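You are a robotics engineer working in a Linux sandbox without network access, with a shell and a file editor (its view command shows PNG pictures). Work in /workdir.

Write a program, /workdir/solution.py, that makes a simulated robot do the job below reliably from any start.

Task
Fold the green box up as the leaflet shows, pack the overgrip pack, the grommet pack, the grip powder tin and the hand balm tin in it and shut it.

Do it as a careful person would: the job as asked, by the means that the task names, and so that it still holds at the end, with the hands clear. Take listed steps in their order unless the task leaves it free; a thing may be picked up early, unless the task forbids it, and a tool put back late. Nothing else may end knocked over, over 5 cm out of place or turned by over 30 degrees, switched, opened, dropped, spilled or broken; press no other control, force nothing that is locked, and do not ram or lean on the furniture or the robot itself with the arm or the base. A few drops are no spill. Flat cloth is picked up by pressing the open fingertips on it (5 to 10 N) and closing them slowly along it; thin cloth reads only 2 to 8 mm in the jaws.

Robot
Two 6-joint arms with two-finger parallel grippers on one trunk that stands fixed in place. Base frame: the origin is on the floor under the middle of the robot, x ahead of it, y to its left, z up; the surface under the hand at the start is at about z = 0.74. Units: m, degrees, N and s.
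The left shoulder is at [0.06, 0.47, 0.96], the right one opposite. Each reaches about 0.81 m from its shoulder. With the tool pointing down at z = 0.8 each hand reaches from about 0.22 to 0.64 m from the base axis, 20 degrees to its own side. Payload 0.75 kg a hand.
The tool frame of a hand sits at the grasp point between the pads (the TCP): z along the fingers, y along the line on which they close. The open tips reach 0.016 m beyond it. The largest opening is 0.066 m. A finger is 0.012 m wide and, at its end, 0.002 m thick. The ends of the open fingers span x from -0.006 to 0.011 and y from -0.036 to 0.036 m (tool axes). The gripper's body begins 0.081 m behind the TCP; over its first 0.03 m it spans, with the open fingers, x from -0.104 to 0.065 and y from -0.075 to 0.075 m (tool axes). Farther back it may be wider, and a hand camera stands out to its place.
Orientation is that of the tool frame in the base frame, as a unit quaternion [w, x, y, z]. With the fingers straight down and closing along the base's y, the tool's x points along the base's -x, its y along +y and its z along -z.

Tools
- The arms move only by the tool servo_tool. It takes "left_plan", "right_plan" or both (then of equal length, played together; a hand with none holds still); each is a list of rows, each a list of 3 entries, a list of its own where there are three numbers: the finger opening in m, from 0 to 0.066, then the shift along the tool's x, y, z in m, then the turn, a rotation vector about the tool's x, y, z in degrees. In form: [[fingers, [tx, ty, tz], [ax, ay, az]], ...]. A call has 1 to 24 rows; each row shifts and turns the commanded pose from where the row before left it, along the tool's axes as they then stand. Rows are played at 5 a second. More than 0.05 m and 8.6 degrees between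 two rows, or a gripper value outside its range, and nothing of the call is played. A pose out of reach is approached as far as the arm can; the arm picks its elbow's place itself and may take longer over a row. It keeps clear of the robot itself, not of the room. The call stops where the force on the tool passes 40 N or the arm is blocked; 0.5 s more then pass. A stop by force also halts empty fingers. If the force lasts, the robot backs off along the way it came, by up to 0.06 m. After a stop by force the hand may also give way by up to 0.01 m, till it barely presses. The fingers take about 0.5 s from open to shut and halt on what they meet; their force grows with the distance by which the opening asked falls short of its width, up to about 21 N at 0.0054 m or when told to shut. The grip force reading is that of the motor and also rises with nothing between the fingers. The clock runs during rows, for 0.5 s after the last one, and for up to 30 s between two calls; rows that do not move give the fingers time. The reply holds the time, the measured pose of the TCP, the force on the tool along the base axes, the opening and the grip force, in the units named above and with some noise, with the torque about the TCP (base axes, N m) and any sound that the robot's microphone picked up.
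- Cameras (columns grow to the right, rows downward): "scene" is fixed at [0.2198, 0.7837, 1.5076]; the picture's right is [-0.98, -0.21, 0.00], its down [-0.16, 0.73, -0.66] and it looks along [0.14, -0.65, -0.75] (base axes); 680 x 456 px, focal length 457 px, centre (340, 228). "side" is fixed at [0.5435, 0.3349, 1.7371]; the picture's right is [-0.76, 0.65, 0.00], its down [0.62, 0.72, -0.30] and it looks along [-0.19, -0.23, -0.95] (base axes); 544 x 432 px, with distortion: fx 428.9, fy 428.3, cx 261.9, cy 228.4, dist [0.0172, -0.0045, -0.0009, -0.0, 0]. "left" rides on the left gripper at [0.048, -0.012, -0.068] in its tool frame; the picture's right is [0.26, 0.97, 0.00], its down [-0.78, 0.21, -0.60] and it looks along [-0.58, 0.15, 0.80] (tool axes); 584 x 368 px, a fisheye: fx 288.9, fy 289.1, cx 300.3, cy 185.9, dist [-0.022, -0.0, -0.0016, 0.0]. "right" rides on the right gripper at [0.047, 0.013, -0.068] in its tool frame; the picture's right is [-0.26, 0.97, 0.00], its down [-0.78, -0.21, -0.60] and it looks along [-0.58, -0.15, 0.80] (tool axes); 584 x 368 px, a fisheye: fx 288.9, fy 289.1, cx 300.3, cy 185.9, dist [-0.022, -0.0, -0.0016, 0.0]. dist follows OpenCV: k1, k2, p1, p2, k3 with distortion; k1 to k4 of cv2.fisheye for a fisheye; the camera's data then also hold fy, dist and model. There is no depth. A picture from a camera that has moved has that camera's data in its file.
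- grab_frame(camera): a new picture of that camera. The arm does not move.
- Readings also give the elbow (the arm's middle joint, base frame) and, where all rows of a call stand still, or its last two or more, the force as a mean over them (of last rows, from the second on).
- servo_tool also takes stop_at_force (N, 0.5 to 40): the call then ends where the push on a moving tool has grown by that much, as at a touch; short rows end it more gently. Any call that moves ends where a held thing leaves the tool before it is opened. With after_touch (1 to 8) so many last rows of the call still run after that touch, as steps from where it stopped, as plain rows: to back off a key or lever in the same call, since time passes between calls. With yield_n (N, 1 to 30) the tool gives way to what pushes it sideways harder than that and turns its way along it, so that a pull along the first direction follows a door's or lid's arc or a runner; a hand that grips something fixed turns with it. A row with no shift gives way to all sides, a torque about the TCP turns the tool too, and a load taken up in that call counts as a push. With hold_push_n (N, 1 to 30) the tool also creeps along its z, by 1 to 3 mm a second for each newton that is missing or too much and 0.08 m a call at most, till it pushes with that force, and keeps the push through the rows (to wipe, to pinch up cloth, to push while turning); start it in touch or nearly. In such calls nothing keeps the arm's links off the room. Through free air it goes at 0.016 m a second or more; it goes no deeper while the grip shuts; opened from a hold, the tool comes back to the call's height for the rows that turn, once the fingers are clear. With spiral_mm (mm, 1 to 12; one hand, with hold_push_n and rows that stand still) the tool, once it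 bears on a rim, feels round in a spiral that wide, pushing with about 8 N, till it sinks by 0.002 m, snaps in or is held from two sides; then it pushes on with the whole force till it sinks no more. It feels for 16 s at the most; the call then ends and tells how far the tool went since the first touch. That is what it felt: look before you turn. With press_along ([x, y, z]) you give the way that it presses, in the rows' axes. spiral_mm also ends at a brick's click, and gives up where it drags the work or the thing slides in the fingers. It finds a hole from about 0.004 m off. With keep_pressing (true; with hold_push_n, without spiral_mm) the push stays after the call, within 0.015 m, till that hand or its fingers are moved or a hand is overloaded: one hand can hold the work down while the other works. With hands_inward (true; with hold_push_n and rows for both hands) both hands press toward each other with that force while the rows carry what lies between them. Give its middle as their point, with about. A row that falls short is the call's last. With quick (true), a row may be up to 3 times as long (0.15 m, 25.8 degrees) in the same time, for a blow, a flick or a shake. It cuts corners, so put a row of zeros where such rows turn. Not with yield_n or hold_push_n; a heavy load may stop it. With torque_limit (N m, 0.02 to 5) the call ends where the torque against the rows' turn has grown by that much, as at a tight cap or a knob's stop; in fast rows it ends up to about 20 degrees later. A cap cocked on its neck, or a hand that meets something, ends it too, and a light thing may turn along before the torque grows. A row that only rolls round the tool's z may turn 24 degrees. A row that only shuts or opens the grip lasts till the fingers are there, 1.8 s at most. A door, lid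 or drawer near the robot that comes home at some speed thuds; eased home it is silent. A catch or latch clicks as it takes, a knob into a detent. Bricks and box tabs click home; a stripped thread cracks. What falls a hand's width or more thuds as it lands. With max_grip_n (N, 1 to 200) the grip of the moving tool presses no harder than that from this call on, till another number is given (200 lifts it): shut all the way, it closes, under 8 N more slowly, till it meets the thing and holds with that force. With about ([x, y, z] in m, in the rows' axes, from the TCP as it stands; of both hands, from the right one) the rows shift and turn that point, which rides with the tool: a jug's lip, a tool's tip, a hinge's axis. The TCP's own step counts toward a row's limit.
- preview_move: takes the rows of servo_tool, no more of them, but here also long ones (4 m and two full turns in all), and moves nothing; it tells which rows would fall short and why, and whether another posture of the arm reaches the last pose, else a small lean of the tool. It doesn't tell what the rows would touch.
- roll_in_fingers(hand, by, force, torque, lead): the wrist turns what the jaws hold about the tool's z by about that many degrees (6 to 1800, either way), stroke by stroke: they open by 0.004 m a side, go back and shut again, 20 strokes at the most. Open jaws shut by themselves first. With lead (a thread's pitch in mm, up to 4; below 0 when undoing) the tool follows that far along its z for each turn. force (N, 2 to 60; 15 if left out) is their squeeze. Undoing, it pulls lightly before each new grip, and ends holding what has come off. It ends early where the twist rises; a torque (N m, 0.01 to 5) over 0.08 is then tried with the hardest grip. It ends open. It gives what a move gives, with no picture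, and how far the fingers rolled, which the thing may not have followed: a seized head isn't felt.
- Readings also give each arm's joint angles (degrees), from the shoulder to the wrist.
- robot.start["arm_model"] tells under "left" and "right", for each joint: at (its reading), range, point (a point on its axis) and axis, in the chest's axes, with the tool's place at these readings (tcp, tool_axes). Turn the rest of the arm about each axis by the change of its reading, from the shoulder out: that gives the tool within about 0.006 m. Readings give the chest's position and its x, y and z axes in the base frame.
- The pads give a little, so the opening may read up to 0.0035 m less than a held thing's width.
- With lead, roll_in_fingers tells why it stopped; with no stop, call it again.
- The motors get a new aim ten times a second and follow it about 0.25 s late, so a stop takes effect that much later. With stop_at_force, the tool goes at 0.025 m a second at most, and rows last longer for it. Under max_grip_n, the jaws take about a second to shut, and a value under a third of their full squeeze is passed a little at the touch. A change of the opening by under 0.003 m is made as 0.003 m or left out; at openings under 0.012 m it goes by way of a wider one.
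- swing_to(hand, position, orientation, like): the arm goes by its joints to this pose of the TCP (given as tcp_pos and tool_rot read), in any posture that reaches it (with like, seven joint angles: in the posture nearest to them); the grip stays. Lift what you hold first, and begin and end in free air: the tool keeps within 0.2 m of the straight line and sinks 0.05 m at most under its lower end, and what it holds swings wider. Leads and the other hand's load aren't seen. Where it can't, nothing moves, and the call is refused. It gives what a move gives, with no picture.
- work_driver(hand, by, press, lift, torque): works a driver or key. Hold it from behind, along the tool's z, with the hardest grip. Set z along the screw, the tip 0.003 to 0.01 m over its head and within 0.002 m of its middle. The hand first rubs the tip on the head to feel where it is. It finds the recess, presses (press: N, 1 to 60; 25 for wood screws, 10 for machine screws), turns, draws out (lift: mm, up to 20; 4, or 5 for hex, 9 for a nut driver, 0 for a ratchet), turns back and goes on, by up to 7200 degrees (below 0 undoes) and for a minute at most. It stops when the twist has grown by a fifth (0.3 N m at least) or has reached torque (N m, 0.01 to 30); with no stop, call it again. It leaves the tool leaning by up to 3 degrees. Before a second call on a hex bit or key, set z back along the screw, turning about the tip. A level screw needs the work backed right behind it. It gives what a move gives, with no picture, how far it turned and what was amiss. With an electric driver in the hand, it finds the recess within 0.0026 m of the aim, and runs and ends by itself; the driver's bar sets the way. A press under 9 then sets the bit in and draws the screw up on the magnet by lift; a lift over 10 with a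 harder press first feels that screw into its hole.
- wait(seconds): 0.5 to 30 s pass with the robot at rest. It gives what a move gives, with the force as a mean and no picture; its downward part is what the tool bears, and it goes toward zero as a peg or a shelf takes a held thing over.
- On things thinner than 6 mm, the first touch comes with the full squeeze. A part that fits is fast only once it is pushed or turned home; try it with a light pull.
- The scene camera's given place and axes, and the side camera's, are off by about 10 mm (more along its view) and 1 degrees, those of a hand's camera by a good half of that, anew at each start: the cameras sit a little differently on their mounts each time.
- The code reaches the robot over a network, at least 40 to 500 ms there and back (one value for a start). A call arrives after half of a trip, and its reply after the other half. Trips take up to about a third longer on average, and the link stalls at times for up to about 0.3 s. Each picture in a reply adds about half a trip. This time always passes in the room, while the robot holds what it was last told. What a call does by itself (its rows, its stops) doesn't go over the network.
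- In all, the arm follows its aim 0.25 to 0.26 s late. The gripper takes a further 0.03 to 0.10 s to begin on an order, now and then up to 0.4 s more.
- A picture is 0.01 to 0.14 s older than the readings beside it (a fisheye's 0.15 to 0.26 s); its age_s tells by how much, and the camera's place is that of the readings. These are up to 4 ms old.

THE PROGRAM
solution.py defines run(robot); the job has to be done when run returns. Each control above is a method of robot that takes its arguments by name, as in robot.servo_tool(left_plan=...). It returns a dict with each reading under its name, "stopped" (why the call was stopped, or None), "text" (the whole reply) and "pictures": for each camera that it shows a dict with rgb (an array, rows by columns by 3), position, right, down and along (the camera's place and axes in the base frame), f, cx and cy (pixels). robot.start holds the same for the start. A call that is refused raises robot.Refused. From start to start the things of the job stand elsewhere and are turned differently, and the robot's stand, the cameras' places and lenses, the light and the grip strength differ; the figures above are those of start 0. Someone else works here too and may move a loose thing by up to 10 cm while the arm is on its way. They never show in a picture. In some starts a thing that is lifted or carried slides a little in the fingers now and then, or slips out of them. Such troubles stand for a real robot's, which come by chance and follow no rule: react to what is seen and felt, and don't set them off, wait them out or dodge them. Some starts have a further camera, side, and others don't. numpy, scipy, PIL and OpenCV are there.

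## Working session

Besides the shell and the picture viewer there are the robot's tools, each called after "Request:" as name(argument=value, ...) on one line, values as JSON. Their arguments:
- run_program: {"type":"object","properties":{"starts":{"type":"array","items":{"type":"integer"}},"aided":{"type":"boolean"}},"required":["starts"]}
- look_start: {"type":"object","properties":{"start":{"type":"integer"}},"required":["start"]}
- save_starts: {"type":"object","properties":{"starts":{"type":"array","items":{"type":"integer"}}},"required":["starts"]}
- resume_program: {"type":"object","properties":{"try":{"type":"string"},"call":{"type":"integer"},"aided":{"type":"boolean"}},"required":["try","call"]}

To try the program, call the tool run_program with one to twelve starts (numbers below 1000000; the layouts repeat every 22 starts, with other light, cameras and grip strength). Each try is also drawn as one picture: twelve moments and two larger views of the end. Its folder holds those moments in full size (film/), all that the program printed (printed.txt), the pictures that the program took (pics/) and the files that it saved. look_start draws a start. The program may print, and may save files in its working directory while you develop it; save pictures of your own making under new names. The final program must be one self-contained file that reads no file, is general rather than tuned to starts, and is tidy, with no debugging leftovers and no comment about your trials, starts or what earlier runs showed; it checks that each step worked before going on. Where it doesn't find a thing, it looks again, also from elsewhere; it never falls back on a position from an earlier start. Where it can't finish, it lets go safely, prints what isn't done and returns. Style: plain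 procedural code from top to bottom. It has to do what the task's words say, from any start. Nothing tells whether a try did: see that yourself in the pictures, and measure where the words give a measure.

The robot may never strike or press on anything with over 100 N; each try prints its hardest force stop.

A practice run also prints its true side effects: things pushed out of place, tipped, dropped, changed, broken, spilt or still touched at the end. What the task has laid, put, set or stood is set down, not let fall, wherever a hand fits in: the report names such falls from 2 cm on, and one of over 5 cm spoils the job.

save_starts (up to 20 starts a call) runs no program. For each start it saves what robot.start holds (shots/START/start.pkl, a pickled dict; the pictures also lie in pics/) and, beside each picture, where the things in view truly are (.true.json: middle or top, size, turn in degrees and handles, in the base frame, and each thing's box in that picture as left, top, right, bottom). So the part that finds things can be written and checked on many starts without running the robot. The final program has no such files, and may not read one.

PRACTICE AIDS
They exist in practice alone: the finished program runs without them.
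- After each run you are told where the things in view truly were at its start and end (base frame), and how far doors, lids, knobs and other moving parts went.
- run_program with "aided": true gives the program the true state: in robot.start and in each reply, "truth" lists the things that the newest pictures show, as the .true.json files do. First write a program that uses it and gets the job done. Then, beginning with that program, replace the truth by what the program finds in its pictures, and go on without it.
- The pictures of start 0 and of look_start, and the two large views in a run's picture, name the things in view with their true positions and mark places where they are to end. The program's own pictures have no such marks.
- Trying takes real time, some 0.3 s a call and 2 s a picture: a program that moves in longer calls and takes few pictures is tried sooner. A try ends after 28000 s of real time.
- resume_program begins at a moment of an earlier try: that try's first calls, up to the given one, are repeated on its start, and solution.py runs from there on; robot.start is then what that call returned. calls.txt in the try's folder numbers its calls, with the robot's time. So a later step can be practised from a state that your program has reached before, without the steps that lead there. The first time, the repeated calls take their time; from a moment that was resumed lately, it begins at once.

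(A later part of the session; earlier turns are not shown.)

```bash
cd /workdir && cat src/a_geom.py src/b_arm.py src/c_box.py
```

```text
import re
from contextlib import contextmanager, suppress

import cv2
import numpy as np
from scipy.ndimage import gaussian_filter1d

X, Y, Z = np.eye(3)
TABLE = 0.74
HANDS = ("left", "right")
OPEN = 0.066
DOWN = np.diag([-1.0, 1.0, -1.0])

# What the program knows at the moment: readings, commands and estimates.
S = {}


# ---------------------------------------------------------------- geometry

def turn(vector):
    """Rotation matrix of a rotation vector in degrees."""
    return cv2.Rodrigues(np.radians(np.asarray(vector, float)))[0]


def turn_of(R):
    """Rotation vector, in degrees, of a rotation matrix."""
    skew = np.array([R[2, 1] - R[1, 2], R[0, 2] - R[2, 0], R[1, 0] - R[0, 1]]) / 2
    if np.trace(R) > 2.999999:
        return np.degrees(skew)
    return np.degrees(cv2.Rodrigues(R)[0].ravel())


def unit(v):
    v = np.asarray(v, float)
    return v / (np.linalg.norm(v, axis=-1, keepdims=True) + 1e-12)


def sin(angle):
    return np.sin(np.radians(angle))


def cos(angle):
    return np.cos(np.radians(angle))


def atan(y, x):
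    return np.degrees(np.arctan2(y, x))


def wrap(angle, period=360.0):
    return (angle + period / 2) % period - period / 2


def given_pose(pic):
    """The camera's place and axes as the picture states them."""
    u, _, vt = np.linalg.svd(np.array([pic["right"], pic["down"], pic["along"]], float).T)
    return np.array(pic["position"], float), u @ vt


def project(pic, pose, points):
    """Pixels at which a camera at this pose sees the points."""
    x, y, z = np.moveaxis((np.asarray(points) - pose[0]) @ pose[1], -1, 0)
    k = pic.get("dist")
    if pic.get("model") == "fisheye":
        r = np.hypot(x, y) + 1e-12
        t = np.arctan2(r, z)
        t2 = np.minimum(t, 1.5) ** 2
        scale = t * (1 + t2 * (k[0] + t2 * (k[1] + t2 * (k[2] + t2 * k[3])))) / r
        u, v = x * scale, y * scale
    else:
        u, v = x / np.maximum(z, 1e-4), y / np.maximum(z, 1e-4)
        if k is not None:
            r2 = np.minimum(u * u + v * v, 2.0)
            scale = 1 + r2 * (k[0] + r2 * (k[1] + r2 * k[4]))
            du = 2 * k[2] * u * v + k[3] * (r2 + 2 * u * u)
            dv = 2 * k[3] * u * v + k[2] * (r2 + 2 * v * v)
            u, v = u * scale + du * (r2 < 2), v * scale + dv * (r2 < 2)
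    return np.stack([pic["cx"] + pic["f"] * u, pic["cy"] + pic.get("fy", pic["f"]) * v], -1)


def sample(image, pixels):
    """The image's values at a grid of pixel positions; black outside it."""
    at = np.clip(pixels, -9, 9999).astype(np.float32)
    return cv2.remap(image, at[..., 0], at[..., 1], cv2.INTER_LINEAR)


# ---------------------------------------------------------------- the arms

SHOULDER = {"left": np.array([0.06, 0.47, 0.96]), "right": np.array([0.06, -0.47, 0.96])}
UPPER, FORE, WRIST, CRANK = 0.3058, 0.300, 0.1997, 11.22
TIP = np.array([0.004, 0.0, 0.0153])          # middle of the shut fingers' end, tool axes
STICK = np.array([0.17, 0.28, 0.42, 0.1, 0.155, 0.165])    # degrees a joint trails by friction
RUB = np.array([0.0, 0.092, 0.0, 0.0, 0.0, 0.0])           # and more, per N m of weight
SAG = np.array([0.0, 0.16, 0.089, 0.67, 0.36, 0.0])        # degrees per N m of weight
GIVE = np.array([0.37, 0.24, 0.19, 0.5, 0.43, 1.5])         # degrees per N m of push


class Setback(RuntimeError):
    """A step went wrong in a way that another attempt may mend."""


def joint_frames(q):
    """Elbow and wrist (from the shoulder), the joints' axes, and the tool's axes."""
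    waist = turn(Z * q[0])
    fore = waist @ turn(Y * (q[1] + q[2]))
    roll = fore @ turn(Z * q[3])
    R = roll @ turn(Y * q[4]) @ turn(Z * q[5])
    elbow = waist @ [sin(q[1] + CRANK), 0, cos(q[1] + CRANK)] * UPPER
    axes = np.array([Z, waist[:, 1], waist[:, 1], fore[:, 2], roll[:, 1], R[:, 2]])
    return elbow, elbow + fore[:, 2] * FORE, axes, R


def forward(hand, q):
    _, wrist, _, R = joint_frames(q)
    return SHOULDER[hand] + wrist + R[:, 2] * WRIST, R


def inverse(hand, p, R):
    """Joint angles for a tool pose; beyond reach the elbow's angle runs out of its range."""
    wrist = p - WRIST * R[:, 2] - SHOULDER[hand]
    span = np.linalg.norm(wrist)
    d = min(span, UPPER + FORE - 1e-4)
    heading, slope = atan(wrist[1], wrist[0]), atan(np.hypot(*wrist[:2]), wrist[2])
    a = np.degrees(np.arccos((UPPER ** 2 + d * d - FORE ** 2) / (2 * UPPER * d)))
    b = np.degrees(np.arccos((FORE ** 2 + d * d - UPPER ** 2) / (2 * FORE * d)))
    W = (turn(Z * heading) @ turn(Y * (slope + b))).T @ R
    return np.array([heading, slope - a - CRANK, a + b + CRANK - 1000 * (span - d),
                     atan(W[1, 2], W[0, 2]), atan(np.hypot(*W[:2, 2]), W[2, 2]), atan(W[2, 1], -W[2, 0])])


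def jacobian(q):
    """Tool shift (m) and turn (degrees) for one degree of each joint."""
    elbow, wrist, axes, R = joint_frames(q)
    levers = wrist + R[:, 2] * WRIST - np.array([0 * Z, 0 * Z, elbow, wrist, wrist, wrist])
    return np.vstack([np.radians(np.cross(axes, levers).T), axes.T])


def weight_on(q):
    """Rough torque of the arm's own weight on each joint."""
    elbow, wrist, axes, R = joint_frames(q)
    hand = 0.85 * R @ [-0.01, 0, 0.085]
    fore = hand + 1.27 * (wrist - elbow)
    whole = fore + 2.13 * elbow
    return (np.cross([whole, whole, fore, hand, hand, hand], -9.81 * Z) * axes).sum(1)


def true_pose(hand, q, x=None):
    """Where the tool really is at these joint readings, by the calibration."""
    c = (S["x"] if x is None else x)[PART[hand]]
    p, R = forward(hand, q + c[:6] + c[6:12] * weight_on(q))
    stand = turn(c[15:18])
    return SHOULDER[hand] + stand @ (p - SHOULDER[hand]) + c[12:15], stand @ R


def joints_for(hand, p, R):
    """The joint readings at which the tool really is at this pose."""
    c = S["x"][PART[hand]]
    stand = turn(c[15:18])
    q = inverse(hand, SHOULDER[hand] + stand.T @ (p - c[12:15] - SHOULDER[hand]), stand.T @ R)
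    return q - c[:6] - c[6:12] * weight_on(q)


def room(hand, aim):
    """Degrees by which an aim stays inside the comfortable range of the joints."""
    tip, axes, _, push = aim
    q = joints_for(hand, tip - axes @ TIP, axes)
    q = q + GIVE * np.degrees(jacobian(q)[:3].T @ push)
    return min(68 - q[1], q[2] - 23, 170 - q[2], q[4] - 8, 121 - q[4], 110 - abs(q[3]), 168 - abs(q[5]))


def take_readings(reply):
    S["reply"] = reply
    S["clicks"] = S.get("clicks", 0) + "".join(re.findall(r"heard:.*", reply["text"])).count("click")
    for hand, side in zip(HANDS, (-1, 1)):
        q = np.delete(reply[hand + "_joint angles"], 2) * np.array([side, 1, 1, side, 1, side])
        J = jacobian(q)[:3] * 400
        miss = (reply[hand + "_tcp_pos"] - forward(hand, q)[0]) * 400
        S[hand]["q"] = q + np.linalg.solve(J.T @ J + np.eye(6), J.T @ miss)
        S[hand]["opening"] = reply[hand + "_opening"]


def tip_pose(hand):
    """Measured place of the fingers' end, and the tool's axes."""
    p, R = true_pose(hand, S[hand]["q"])
    return p + R @ TIP, R


def restart_command(hand, rise, doubt):
    """Take the measured pose, raised a little, as the commanded one."""
    arm = S[hand]
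    p, R = forward(hand, arm["q"])
    arm["command"] = (p + rise * Z, R)
    arm["doubt"] = np.diag([doubt] * 3 + [100 * doubt] * 3) ** 2
    arm["aim"] = (*tip_pose(hand), arm["aim"][2] if "aim" in arm else OPEN, np.zeros(3))
    arm["aim_q"] = arm["q"]
    arm["lead"] = np.zeros(6)


def trim_command(hand):
    """Learn from a free move where the commanded pose really stands."""
    arm = S[hand]
    J = jacobian(arm["q"])
    noise = J @ np.diag([0.05, 0.08, 0.08, 0.1, 0.1, 0.1]) ** 2 @ J.T + np.diag([7e-4] * 3 + [0.2] * 3) ** 2
    doubt = arm["doubt"] + np.diag([2e-4] * 3 + [0.02] * 3) ** 2
    (p, R), (p0, R0) = forward(hand, arm["q"]), forward(hand, arm["aim_q"])
    miss = np.r_[p - p0, turn_of(R @ R0.T)]
    noise *= max(1.0, miss @ np.linalg.solve(doubt + noise, miss) / 12)
    gain = doubt @ np.linalg.inv(doubt + noise)
    shift = gain @ miss
    arm["doubt"] = doubt - gain @ doubt
    arm["command"] = (arm["command"][0] + shift[:3], turn(shift[3:]) @ arm["command"][1])


def swing(hand, tip, axes):
    """Swing an arm through free air to a pose, after which its command is known exactly."""
    p = np.asarray(tip) - axes @ TIP
    spin = turn_of(axes)
    half = np.linalg.norm(spin) / 2
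    take_readings(S["robot"].swing_to(hand=hand, position=p.tolist(), orientation=[cos(half), *unit(spin) * sin(half)]))
    restart_command(hand, 0.0, 0.0005)
    S[hand]["command"] = (p, turn(spin))


def between(a, b, t):
    """The aim (tip, axes, opening, push) a part t of the way from a to b."""
    return (a[0] + t * (b[0] - a[0]), a[1] @ turn(t * turn_of(a[1].T @ b[1])),
            a[2] + t * (b[2] - a[2]), a[3] + t * (b[3] - a[3]))


def row_for(hand, aim):
    """The servo row that takes the hand to an aim, ahead of friction, sag and the wanted push."""
    arm = S[hand]
    tip, axes, opening, push = aim
    q = joints_for(hand, tip - axes @ TIP, axes)
    torque = np.degrees(jacobian(q)[:3].T @ push)
    growth = np.degrees(jacobian(q)[:3].T @ (push - arm["aim"][3]))
    arm["lead"] = np.clip(arm["lead"] + (q - arm["aim_q"] + 0.2 * GIVE * growth) / 0.08, -1, 1)
    weight = weight_on(q) + [0, 1.2, 0, 0, 0, 0]
    friction = STICK + RUB * np.maximum(0, weight - 0.8 * torque)
    p, R = forward(hand, q + friction * arm["lead"] - SAG * weight + GIVE * torque)
    p0, R0 = arm["command"]
    shift, spin = R0.T @ (p - p0), turn_of(R0.T @ R)
    shift /= max(1.0, np.linalg.norm(shift) / 0.049)
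    spin /= max(1.0, np.linalg.norm(spin) / 8.5)
    arm["doubt"] = arm["doubt"] + np.linalg.norm(shift) * np.diag([0.004] * 3 + [0.3] * 3) ** 2
    arm.update(command=(p0 + R0 @ shift, R0 @ turn(spin)), aim=aim, aim_q=q)
    return [float(np.clip(opening, 0, OPEN)), shift.tolist(), spin.tolist()]


def play(tracks, free=True, **options):
    """Take the hands through their aims, one a row."""
    for hand, track in tracks.items():
        if min(room(hand, aim) for aim in track) < -3:
            tell_reach(hand, track)
            raise Setback(f"the {hand} hand does not reach")
    first, count = 0, max(map(len, tracks.values()))
    while first < count:
        rows = range(first, min(count, first + 24))
        plans = {hand + "_plan": [row_for(hand, track[min(i, len(track) - 1)]) for i in rows]
                 for hand, track in tracks.items()}
        take_readings(S["robot"].servo_tool(**plans, **options))
        stopped = S["reply"]["stopped"] or "out of reach" * ("out of reach" in S["reply"]["text"])
        first += 24
        if stopped:
            parted = re.search(r"row (\d+).*held thing", stopped)
            for hand in tracks:
                restart_command(hand, 0.006 if parted else 0.0, 0.006)
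            tell('STOP')
            if not parted:
                raise Setback(stopped)
            first = rows[0] + int(parted[1])
        if any(S[hand]["opening"] < S[hand].get("load", 0) - 0.008 for hand in tracks):
            raise Setback("the load has slipped out")
    if free:
        for hand in tracks:
            trim_command(hand)


def track_through(hand, aims, step):
    """Rows' aims along straight lines through the given ones; what an aim leaves out stays."""
    last, track = S[hand]["aim"], []
    for aim in aims:
        aim = tuple(old if new is None else np.asarray(new, float)
                    for old, new in zip(last, (*aim, None, None, None)))
        count = int(max(np.linalg.norm(aim[0] - last[0]) / step,
                        np.linalg.norm(turn_of(last[1].T @ aim[1])) / 7)) + 1
        track += [between(last, aim, (i + 1) / count) for i in range(count)]
        last = aim
    return track


def move(hand, *aims, step=0.025, free=True, **options):
    """Move one hand through aims: (tip, axes, opening, push)."""
    track = track_through(hand, aims, step)
    play({hand: track + track[-1:]}, free, **options)


# ---------------------------------------------------------------- the box

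# The flat blank in mm: x across it, y from the front wall to the lid, the floor's middle at 0.
# A panel: its parent, a point on its crease, the crease's axis, and its outline (anticlockwise).
def both_sides(half):
    return half + [(-x, y) for x, y in half[::-1]]


def mirrored(outline, sx, sy):
    return [(sx * x, sy * y) for x, y in outline[::sx * sy]]


SIDE = [(86.5, -73.3), (139.7, -73.3), (139.7, 73.3), (86.5, 73.3)]
EAR = [(137.8, 73.3), (137.8, 113), (128.3, 133.2), (89.5, 133.2), (89.5, 73.3)]
WING = [(82.5, 135.7), (94, 139.6), (104.4, 148.6), (112.9, 159.4), (120.3, 171.8), (127.2, 186),
        (127.2, 249), (82.5, 266.2)]
PANELS = {
    "floor": (None, (0, 0), Z, both_sides([(86.5, -76.5), (86.5, 76.5)])),
    "front wall": ("floor", (0, -76.5), -X, both_sides([(86, -129.5), (86, -76.5)])),
    "wall top": ("front wall", (0, -129.5), -X, both_sides([(83.7, -136.3), (83.7, -129.5)])),
    "inner wall": ("wall top", (0, -136.3), -X, both_sides([(81, -188.3), (83.7, -136.3)])),
    "back wall": ("floor", (0, 76.5), X, both_sides([(86, 76.5), (86, 129.4)])),
    "lid": ("back wall", (0, 129.4), X, both_sides([(82.5, 129.4), (82.5, 272.5)])),
    "lid flap": ("lid", (0, 272.5), X, both_sides([(77.4, 272.5), (65.7, 317.6)])),
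}
for flank, sx in (("left", -1), ("right", 1)):
    PANELS[flank + " side"] = ("floor", (86.5 * sx, 0), -sx * Y, mirrored(SIDE, sx, 1))
    PANELS[flank + " front ear"] = (flank + " side", (0, -73.3), -X, mirrored(EAR, sx, -1))
    PANELS[flank + " back ear"] = (flank + " side", (0, 73.3), X, mirrored(EAR, sx, 1))
    PANELS[flank + " lid wing"] = ("lid", (82.5 * sx, 0), -sx * Y, mirrored(WING, sx, 1))
CREASES = list(PANELS)[1:]
CARD = 0.003
FLANK = {-1: "left", 1: "right"}
LOCKED = {"front wall": 90, "wall top": 79, "inner wall": 100, "left side": 89, "right side": 89,
          "left front ear": 90, "right front ear": 90}
SHUT = {"back wall": 88, "lid": 94, "lid flap": 85, "left lid wing": 92, "right lid wing": 92,
        "left back ear": 90, "right back ear": 90}

# The loose things' sizes and the goods' places in the box, in mm; the hue, its spread and the least saturation.
SIZE = {"overgrip pack": (56, 40, 21), "grommet pack": (47, 35, 20), "grip powder tin": (44, 44, 20),
        "hand balm tin": (40, 40, 20), "board": (150, 240, 8)}
SLOT = {"overgrip pack": (-30, 30), "grommet pack": (30, 28), "grip powder tin": (-30, -27), "hand balm tin": (30, -25)}
TINT = {"overgrip pack": (260, 26, 0.3), "grommet pack": (208, 17, 0.3), "grip powder tin": (54, 13, 0.55)}

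# The estimate S["x"], with covariance S["P"]: the box's x, y and heading, its creases' angles, for
# each arm its joints' offsets and give, its stand and its camera's mount, and the fixed cameras.
PART = {"box": slice(0, 3), "creases": slice(3, 17), "left": slice(17, 41), "right": slice(41, 65),
        "scene": slice(65, 71), "side": slice(71, 77), "jitter": slice(77, 83)}
INDEX = {name: 3 + i for i, name in enumerate(CREASES)}
ARM_DOUBT = ([1.5] * 6 + [1e-4, 0.04, 0.08, 0.3, 0.3, 1e-4] + [0.004] * 3 + [0.4] * 3
             + [0.005] * 3 + [0.4] * 3)
CAMERA_DOUBT = [0.012] * 3 + [1.0] * 3
JITTER = [0.0005] * 3 + [0.1] * 3


def box_axes():
    return turn(Z * S["x"][2])


def at(x, y, z):
    """Base-frame place of a point given in mm in the box's axes, z from the table."""
    return np.r_[S["x"][:2], TABLE] + box_axes() @ [x, y, z] / 1000


def in_box(point):
    return (np.asarray(point) - at(0, 0, 0)) @ box_axes() * 1000


def angle(crease):
    return S["x"][INDEX[crease]]


def locked(crease):
    return crease in LOCKED and angle("wall top") > 60


def panel_frames(x):
    """For each panel the (origin, axes) that take points of the flat blank to the base frame."""
    frames = {"floor": (np.array([x[0], x[1], TABLE + CARD / 2]), turn(Z * x[2]))}
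    for name in CREASES:
        parent, point, axis, _ = PANELS[name]
        origin, R = frames[parent]
        pivot = np.r_[point, 0] / 1000
        folded = R @ turn(axis * x[INDEX[name]])
        frames[name] = (origin + R @ pivot - folded @ pivot, folded)
    return frames


def loosen(index, doubt):
    """Admit that parts of the estimate may have changed a little."""
    index = np.arange(len(S["x"]))[index]
    S["P"][index, index] += np.square(doubt)


def forget(index, doubt, value=None):
    """Begin anew with parts of the estimate."""
    S["P"][index], S["P"][:, index] = 0, 0
    loosen(index, doubt)
    if value is not None:
        S["x"][index] = value
```

```bash
cd /workdir && cat src/e_util.py src/f_fold.py
```

```text
# ---------------------------------------------------------------- basic moves

def attitude(heading, pitch=0.0, roll=0.0, twist=0.0):
    """Tool axes: pointing down, then pitched towards a heading and rolled (fingertips to its left)."""
    return turn(Z * heading) @ turn(X * roll) @ turn(-Y * pitch) @ turn(Z * twist) @ DOWN


def bearing(hand, point):
    return atan(*(point - SHOULDER[hand])[1::-1])


def tool(lean_x, lean_y, twist=0.0):
    """Tool axes on the box: fingertips leaning towards its x and y, closing along its y but for the twist."""
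    return box_axes() @ turn(X * lean_y) @ turn(-Y * lean_x) @ turn(Z * twist) @ DOWN


def finger(point, axes, side, gap, push=(0, 0, 0)):
    """The aim that puts the inner edge of one fingertip (0: the middle between both) at a point of the box."""
    return at(*point) - side * axes[:, 1] * gap / 2000, axes, gap / 1000, box_axes() @ push


def easiest(hand, aims_for, choices, spare=2):
    """The first of the choices whose aims the hand reaches with ease, else the best."""
    return max(choices, key=lambda choice: min(spare, *[room(hand, aim) for aim in aims_for(choice)]))


def hover(hand, point, pitch=0.0, roll=0.0, twist=0.0):
    """The open hand's aim at a point, or as near to it and its tilt as the arm reaches with ease."""
    heading, span = bearing(hand, point), np.linalg.norm((point - SHOULDER[hand])[:2])
    shifts = sorted((s for s in np.arange(-0.3, 0.3, 0.02) if span + s > 0.22), key=abs)

    def aim_at(choice):
        share, shift = choice
        return point + shift * turn(Z * heading)[:, 0], attitude(heading, share * pitch, share * roll, twist), OPEN, 0 * Z

    choices = [(share, shift) for share in (1, 0.6, 0) for shift in shifts]
    return aim_at(easiest(hand, lambda choice: [aim_at(choice)], choices, 5))


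def raised(aim, height, opening=None):
    return aim[0] + Z * height / 1000, aim[1], aim[2] if opening is None else opening / 1000, np.zeros(3)


def fly(hand, aim, height):
    """Rise to a height in mm over the table, cross to above the aim and come down to it."""
    here = S[hand]["aim"]
    up, over = (raised(a, max(0, height - in_box(a[0])[2])) for a in (here, aim))
    midway = sum(joints_for(hand, a[0] - a[1] @ TIP, a[1]) for a in (up, over)) / 2
    move(hand, up, ((up[0] + over[0]) / 2, true_pose(hand, midway)[1]), over, step=0.035)
    if over[0][2] > aim[0][2]:
        move(hand, raised(aim, 0), step=0.02)


def pause(seconds):
    take_readings(S["robot"].wait(seconds=seconds))


def lift_off(hand, height=40):
    move(hand, raised(S[hand]["aim"], 3), raised(S[hand]["aim"], height), step=0.015)


def clear(hand):
    """Take a hand up and out of the other one's way."""
    place = np.array([0.36, 0.4 if hand == "left" else -0.3, TABLE + 0.2])
    fly(hand, hover(hand, place), 110)


def recover(hand, wider=0.016):
    """After a setback: let go, draw the hand back and up, and find its command again."""
    S[hand]["load"] = 0
    tip, axes = tip_pose(hand)
    loose = (tip + 0.004 * Z, axes, min(OPEN, S[hand]["opening"] + wider), 0 * Z)
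    for aims in ([loose] * 3, [(tip - 0.03 * axes[:, 2],)], [(tip - 0.05 * axes[:, 2] + 0.04 * Z,)]):
        with suppress(Setback):
            move(hand, *aims, step=0.008, free=False, max_grip_n=200)
    with suppress(S["robot"].Refused):
        swing(hand, *tip_pose(hand))


@contextmanager
def attempt(*hands, wider=0.016):
    """Let a step fail without ending the job."""
    try:
        yield
    except Setback as e:
        tell(f'SETBACK {e}')
        for hand in hands:
            recover(hand, wider)


# ---------------------------------------------------------------- looking

def pictures(hand):
    return [picture(name) for name in (*S["fixed"], hand)]


def glance(hand, creases):
    """Find the box anew from where the hand is; tell whether the pictures bear the result out."""
    pics, before, results = pictures(hand), (S["x"], S["P"]), []
    for spread, turns in ((0, 0), (0.05, 21), (0.18, 60)):
        S["x"], S["P"] = map(np.copy, before)
        if spread:
            search_box(pics, spread, turns)
        locate(pics, creases)
        results.append((agreement(pics), S["x"], S["P"]))
        if agreement(pics) > 0.78:
            break
    share, S["x"], S["P"] = max(results + [(0.55, *before)], key=lambda result: result[0])
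    tell_look(results, pics)
    return share > 0.55


def look(*creases, over=None, hand="left"):
    """Find the box and the named creases' angles, from over a place on it if one is given."""
    if over is None and glance(hand, creases):
        return
    x, y = over or (0, 0)
    for point in ((x, y, 110), (x / 2, y / 2, 190), (x / 2 - 60, y / 2, 250)):
        twist = S["x"][2] - bearing(hand, at(*point))
        fly(hand, hover(hand, at(*point), 0, 0, twist) if hand == "left" else hover(hand, at(*point), 20), 100)
        if glance(hand, creases):
            return
        creases = [name for name in CREASES if name in creases or angle(name) > 10 and not locked(name)]
    raise RuntimeError("the box is not to be found")


def search_table(name):
    """Look for a loose thing all over the table, from one place after another."""
    for x, y, least in ((0.29, -0.23, 0.7), (0.33, -0.06, 0.65), (0.3, -0.4, 0.6), (0.22, -0.15, 0.5)):
        fly("right", hover("right", np.array([x, y, TABLE + 0.2]), -18), 110)
        place, heading, clearness = spot(name, pictures("right"), np.array([0.45, -0.1, TABLE + 0.005]), 0.33)
        if clearness > (0.45 if name == "board" else least):
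            S[name] = place, heading
            return
    raise RuntimeError(f"the {name} is not to be found")


def find_blank():
    """Find the fingers in the hands' pictures, and the flat blank in all."""
    pics = [tagged(pic, name) for name, pic in S["robot"].start["pictures"].items()]
    for pic in pics:
        if pic["name"] in HANDS:
            fit([pic], finger_edges, (40, 25, 12, 6, 3, 3))
            swing(pic["name"], forward(pic["name"], S[pic["name"]]["q"])[0], DOWN)
    before = S["x"], S["P"]
    for x, y in ((0.38, 0.3), (0.3, 0.2), (0.45, 0.2)):
        S["x"], S["P"] = map(np.copy, before)
        search_box(pics, 0.24, 75)
        for pic in sorted(pics, key=lambda pic: pic["name"] in HANDS):
            fit([pic], box_edges, (25, 15, 8, 4, 3))
        if agreement(pics) > 0.75:
            return
        clear("right")
        fly("left", hover("left", np.array([x, y, TABLE + 0.28])), 0)
        pics = pictures("left")
    raise RuntimeError("the box is not to be found")


def calibrate(hand):
    """Learn an arm's true geometry by looking at the blank from several sides."""
    way = 1 if hand == "left" else -1
    for x, y, z, pitch, roll, twist in ((0, 110, 110, -5, 0, -70), (-30, 100, 80, 25, 10, -30), (-30, 80, 90, 0, 0, 70),
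                                        (-20, 120, 80, 35, -10, 50), (0, 100, 70, 5, 0, 0)):
        fly(hand, hover(hand, at(x, way * y, z), pitch + 5 * (way < 0), way * roll, way * twist), 0)
        pics = [picture("scene"), picture(hand)]
        fit(pics[1:], finger_edges, (4, 3))
        before = S["x"].copy(), S["P"].copy()
        fit(pics, box_edges, (25, 12, 6, 3, 3))
        tell_look([], pics)
        if agreement(pics) < 0.6:
            S["x"], S["P"] = before
            glance(hand, ())


# ---------------------------------------------------------------- folding

SET = 0.63       # the share of a fold, beyond 12 degrees, that a crease keeps
HEADING = -8     # the box's heading that suits both arms

# Where the fingers straddle each small panel: a point on its crease, its way out and its length.
STRADDLE = {"lid flap": ((0, 272.5), Y, 45.1), "inner wall": ((0, -136.3), -Y, 52.0)}
for sx, flank in FLANK.items():
    STRADDLE[flank + " side"] = ((86.5 * sx, 0), sx * X, 53.2)
    STRADDLE[flank + " lid wing"] = ((82.5 * sx, 217), sx * X, 44.7)


def straddle(root, out, back, tilt, gap, force=0):
    """The aim with one fingertip on the card behind a crease and the other out beyond the panel."""
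    def aim_at(lean, back, tilt, gap, force):
        axes = tool(0, 0, -90 * abs(out[0])) @ turn(Y * lean)
        side = np.sign(axes[:, 1] @ box_axes() @ out)
        point = np.r_[root, 3 + 2.4 * sin(max(tilt, 0)) + 4.8 * abs(sin(lean))] - back * out
        return finger(point, turn(box_axes() @ np.cross(out, Z) * tilt) @ axes, -side, min(66, gap), -force * Z)

    lean = easiest("left", lambda lean: [aim_at(lean, 5, a, 60, 20) for a in (0, 45)], (0, -8, 8, -16, 16))
    return aim_at(lean, back, tilt, gap, force)


def land(hand, aim):
    """Come down onto the card and build up the aim's push."""
    fly(hand, raised(aim, 8), 75)
    move(hand, raised(aim, 0), between(raised(aim, 0), aim, 0.5), aim, step=0.003, free=False)


def within_reach(aims):
    return [aim for aim in aims if room("left", aim) > -1]


def pry(crease):
    """Pin the card with one finger, press the other on a panel's edge and rock the hand to raise it."""
    (root, out, length), rest = STRADDLE[crease], max(0, slope(crease))
    reach = length * (cos(rest) - 0.1 * sin(rest))
    back = min(12, 62.5 - reach)
    land("left", straddle(root, out, back, -2, back + reach + 6, 22))
    steps = [(-2, 0), (-2, 4.5), (-2, 4.5), (0, 4.5), (2, 4.5), (4, 7.5)] + [(tilt, 7.5) for tilt in range(6, 45, 4)]
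    move("left", *within_reach([straddle(root, out, back, tilt, back + reach - squeeze, 22) for tilt, squeeze in steps]),
         step=0.002, free=False)
    tell('rocked', 'left')
    pause(2)
    tip, axes, opening, push = S["left"]["aim"]
    move("left", (tip + axes[:, 1] * np.sign(axes[2, 1]) * (OPEN - opening) / 2, axes, OPEN, push / 2), step=0.004, free=False)
    lift_off("left", 25)


def upright(crease):
    """Pin the card with one finger and draw a half-raised panel upright with the other."""
    root, out, _ = STRADDLE[crease]
    back, steps = (16, [(0, 34), (8, 19)]) if crease == "inner wall" else (11, [(0, 32), (10, 14), (26, 12)])
    land("left", straddle(root, out, back, 0, 66, 18))
    move("left", *[straddle(root, out, back, tilt, gap, 18) for tilt, gap in steps], step=0.002, free=False)
    pause(2)
    tell('upright', 'left')
    move("left", straddle(root, out, back, 0, 55 if crease == "inner wall" else 36, 10), step=0.004, free=False)
    lift_off("left", 60)
    S["x"][INDEX[crease]] = 47 if crease == "inner wall" else 61


def pinching(crease, slant, force=0, tilt=48):
    """The shut hand's aim on a panel that stands at a slant."""
    root, out, length = STRADDLE[crease]
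    point = np.r_[root, 1.5] + (length - 15) * (cos(slant) * out + sin(slant) * Z)
    return finger(point, straddle(root, out, 0, min(tilt, slant - 84), 0)[1], 0, 0, -force * Z)


def pinch(crease):
    """Take a raised panel by its faces."""
    root, out, length = STRADDLE[crease]
    around = raised(straddle(root, out, 15, 0, 48), length - 20)
    if np.linalg.norm(S["left"]["aim"][0] - around[0]) > 0.03:
        fly("left", around, 75)
    move("left", around, *[pinching(crease, 84)] * 3, free=False)
    tell('pinched', 'left')


def release(crease):
    root, out, length = STRADDLE[crease]
    around = raised(straddle(root, out, 15, 0, 30), length - 16)
    move("left", around, around, raised(around, 35), step=0.015)


def bend(crease, most):
    """Pinch an upright panel and bend it over so far that it stays up."""
    tilt = easiest("left", lambda tilt: [pinching(crease, most, 15, tilt)], (48, 43, 38, 33, 28))
    pinch(crease)
    move("left", *[pinching(crease, a, 4, tilt) for a in np.linspace(90, 86 + tilt, 6)], step=0.005, free=False)
    move("left", *[pinching(crease, a, 11, tilt) for a in np.linspace(90 + tilt, most, 6)],
         step=0.004, free=False, max_grip_n=8)
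    pause(5)
    tell('bent', 'left')
    move("left", *[pinching(crease, a, 0, tilt) for a in np.linspace(most, 90, 7)],
         step=0.006, free=False, max_grip_n=200)
    release(crease)
    S["x"][INDEX[crease]] = SET * (most - 12)


def slope(crease):
    return angle(crease) + angle("wall top") * (crease == "inner wall")


def fold(crease, least, most=None):
    """Work a panel's crease until it stands by itself at the least angle or more."""
    root, out, _ = STRADDLE[crease]
    for _ in range(14):
        if slope(crease) >= least:
            return
        with attempt("left"):
            if slope(crease) < 29:
                pry(crease)
            elif slope(crease) < 52 or not most:
                upright(crease)
            else:
                bend(crease, most)
        look(crease, over=tuple(root - 20 * out[:2]) if slope(crease) > 60 else None)
    raise RuntimeError(f"the {crease} does not come up")


def drag(hand, pose):
    """Slide the box, held by one hand, to another place on the table."""
    tip, axes, opening, push = S[hand]["aim"]
    grip, own, start, aims = in_box(tip), box_axes().T @ axes, S["x"][:3].copy(), []
    for t in np.linspace(0.2, 1, 5):
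        S["x"][:3] = start + t * (pose - start)
        aims.append((at(*grip), box_axes() @ own, opening, push))
    move(hand, *aims, step=0.008, free=False)


def clear_of_board(x, least, front):
    """The box's pose, no farther left than needed, that leaves so many mm free before the floor's middle."""
    place, heading = S["board"]
    corners = place + np.array([(a, b, 0) for a in np.linspace(-0.5, 0.5, 9) for b in np.linspace(-0.5, 0.5, 13)]
                               ) * SIZE["board"] @ turn(Z * heading).T / 1000
    for y in np.arange(least, 0.36, 0.005):
        near = (corners - [x, y, 0]) @ turn(Z * HEADING) * 1000
        if not ((abs(near[:, 0]) < 100) & (near[:, 1] > -front)).any():
            break
    return np.array([x, y, HEADING])


def tow(crease, x, least=0.2, front=215):
    """Draw the box by a raised side to where both hands work well on it."""
    pose = clear_of_board(x, least, front)
    for _ in range(3):
        if (abs(S["x"][:3] - pose) < (0.014, 0.016, 6)).all():
            return
        with attempt("left"):
            pinch(crease)
            drag("left", pose)
            release(crease)
        look(crease, over=(STRADDLE[crease][0][0] * 0.7, 0))


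# A finger's sweeps round an ear: the ear's angle, and the hand's twist, opening, lean and tilt.
FIRST_SWEEP = np.array([(-15, 90, 66, 18, 2), (33, 90, 25, 18, 2), (50, 65, 16, 18, 2), (62, 45, 20, 14, 2),
                        (95, 30, 28, 5, 2), (108, 20, 33, 0, 2), (132, 10, 46, 0, 2)]).T
SECOND_SWEEP = np.array([(42, 146, 65, 14, 3), (70, 136, 46, 14, 3), (100, 112, 31, 14, 6), (125, 78, 37, 14, 12),
                         (145, 63, 58, 14, 18), (156, 56, 66, 14, 20)]).T


def turn_ear(sx, sy):
    """Pin the card beside an ear with one finger, and sweep the ear in with the other like a pair of compasses."""
    rest = angle(ear_name(sx, sy))
    second = rest > 48
    sweep, pin, most = (SECOND_SWEEP, (11, 60), 156) if second else (FIRST_SWEEP, (39, 119), 112)
    flip = -1 if second and sx * sy > 0 else 1

    def aim_at(a):
        twist, gap, lean, tilt = (np.interp(a, sweep[0], row) for row in sweep[1:])
        axes = tool(0, 0, twist * sx * sy) @ turn(X * tilt * sy) @ turn(Y * (lean * sx - 4 * flip)) * [flip, flip, 1]
        return finger((pin[0] * sx, pin[1] * sy, 4), axes, sy * flip, gap, -17 * Z)

    land("left", aim_at(rest - 22))
    move("left", *[aim_at(a) for a in np.linspace(rest - 10, most, 20)], step=0.006, free=False)
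    pause(4)
    tell('swept', 'left')
    S["x"][INDEX[ear_name(sx, sy)]] = SET * (most - 20)
    move("left", *[aim_at(a) for a in np.linspace(most, SET * (most - 20), 10)], step=0.006, free=False)
    lift_off("left", 70)


def square_side(sx, least):
    """Draw a side back upright if the ears have pushed it out."""
    side = FLANK[sx] + " side"
    root, out, _ = STRADDLE[side]
    for _ in range(2):
        if angle(side) >= least:
            return
        with attempt("left"):
            land("left", straddle(root, out, 25, 0, 62, 14))
            move("left", *[straddle(root, out, 25, 0, gap, 14) for gap in (17, 17, 17, 36)], step=0.003, free=False)
            lift_off("left", 70)
        look(side, ear_name(sx, -1), ear_name(sx, 1), over=(56 * sx, 0))


def ear_name(sx, sy):
    return FLANK[sx] + (" back ear" if sy > 0 else " front ear")


def fold_ear(sx, sy, least):
    """Sweep an ear until it stays turned in by the least angle or more."""
    side, ear = FLANK[sx] + " side", ear_name(sx, sy)
    for _ in range(4):
        if angle(ear) >= least:
            return
        if not locked(side):
            square_side(sx, 74)
            tow("left side", 0.37)
        with attempt("left"):
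            turn_ear(sx, sy)
        look(*[side] * (not locked(side)), ear, over=(56 * sx, 40 * sy))
    if angle(ear) < least - 8:
        raise RuntimeError(f"the {ear} does not turn in")


def fold_sides():
    fold("right side", 76, 150)
    tow("right side", 0.39)
    fold("left side", 76, 150)


def fold_ears():
    for least in (49, 78):
        for sx, sy in ((-1, 1), (1, -1), (-1, -1), (1, 1)):
            fold_ear(sx, sy, least)


def fold_lid_flaps():
    for sx in (1, -1):
        fold(FLANK[sx] + " lid wing", 86, 164)
    fold("lid flap", 50)
    for sx in (1, -1):
        look(ear_name(sx, 1), FLANK[sx] + " lid wing", over=(56 * sx, 130))
        fold_ear(sx, 1, 82)
    tow("left side", 0.36, 0.11, 92)
```

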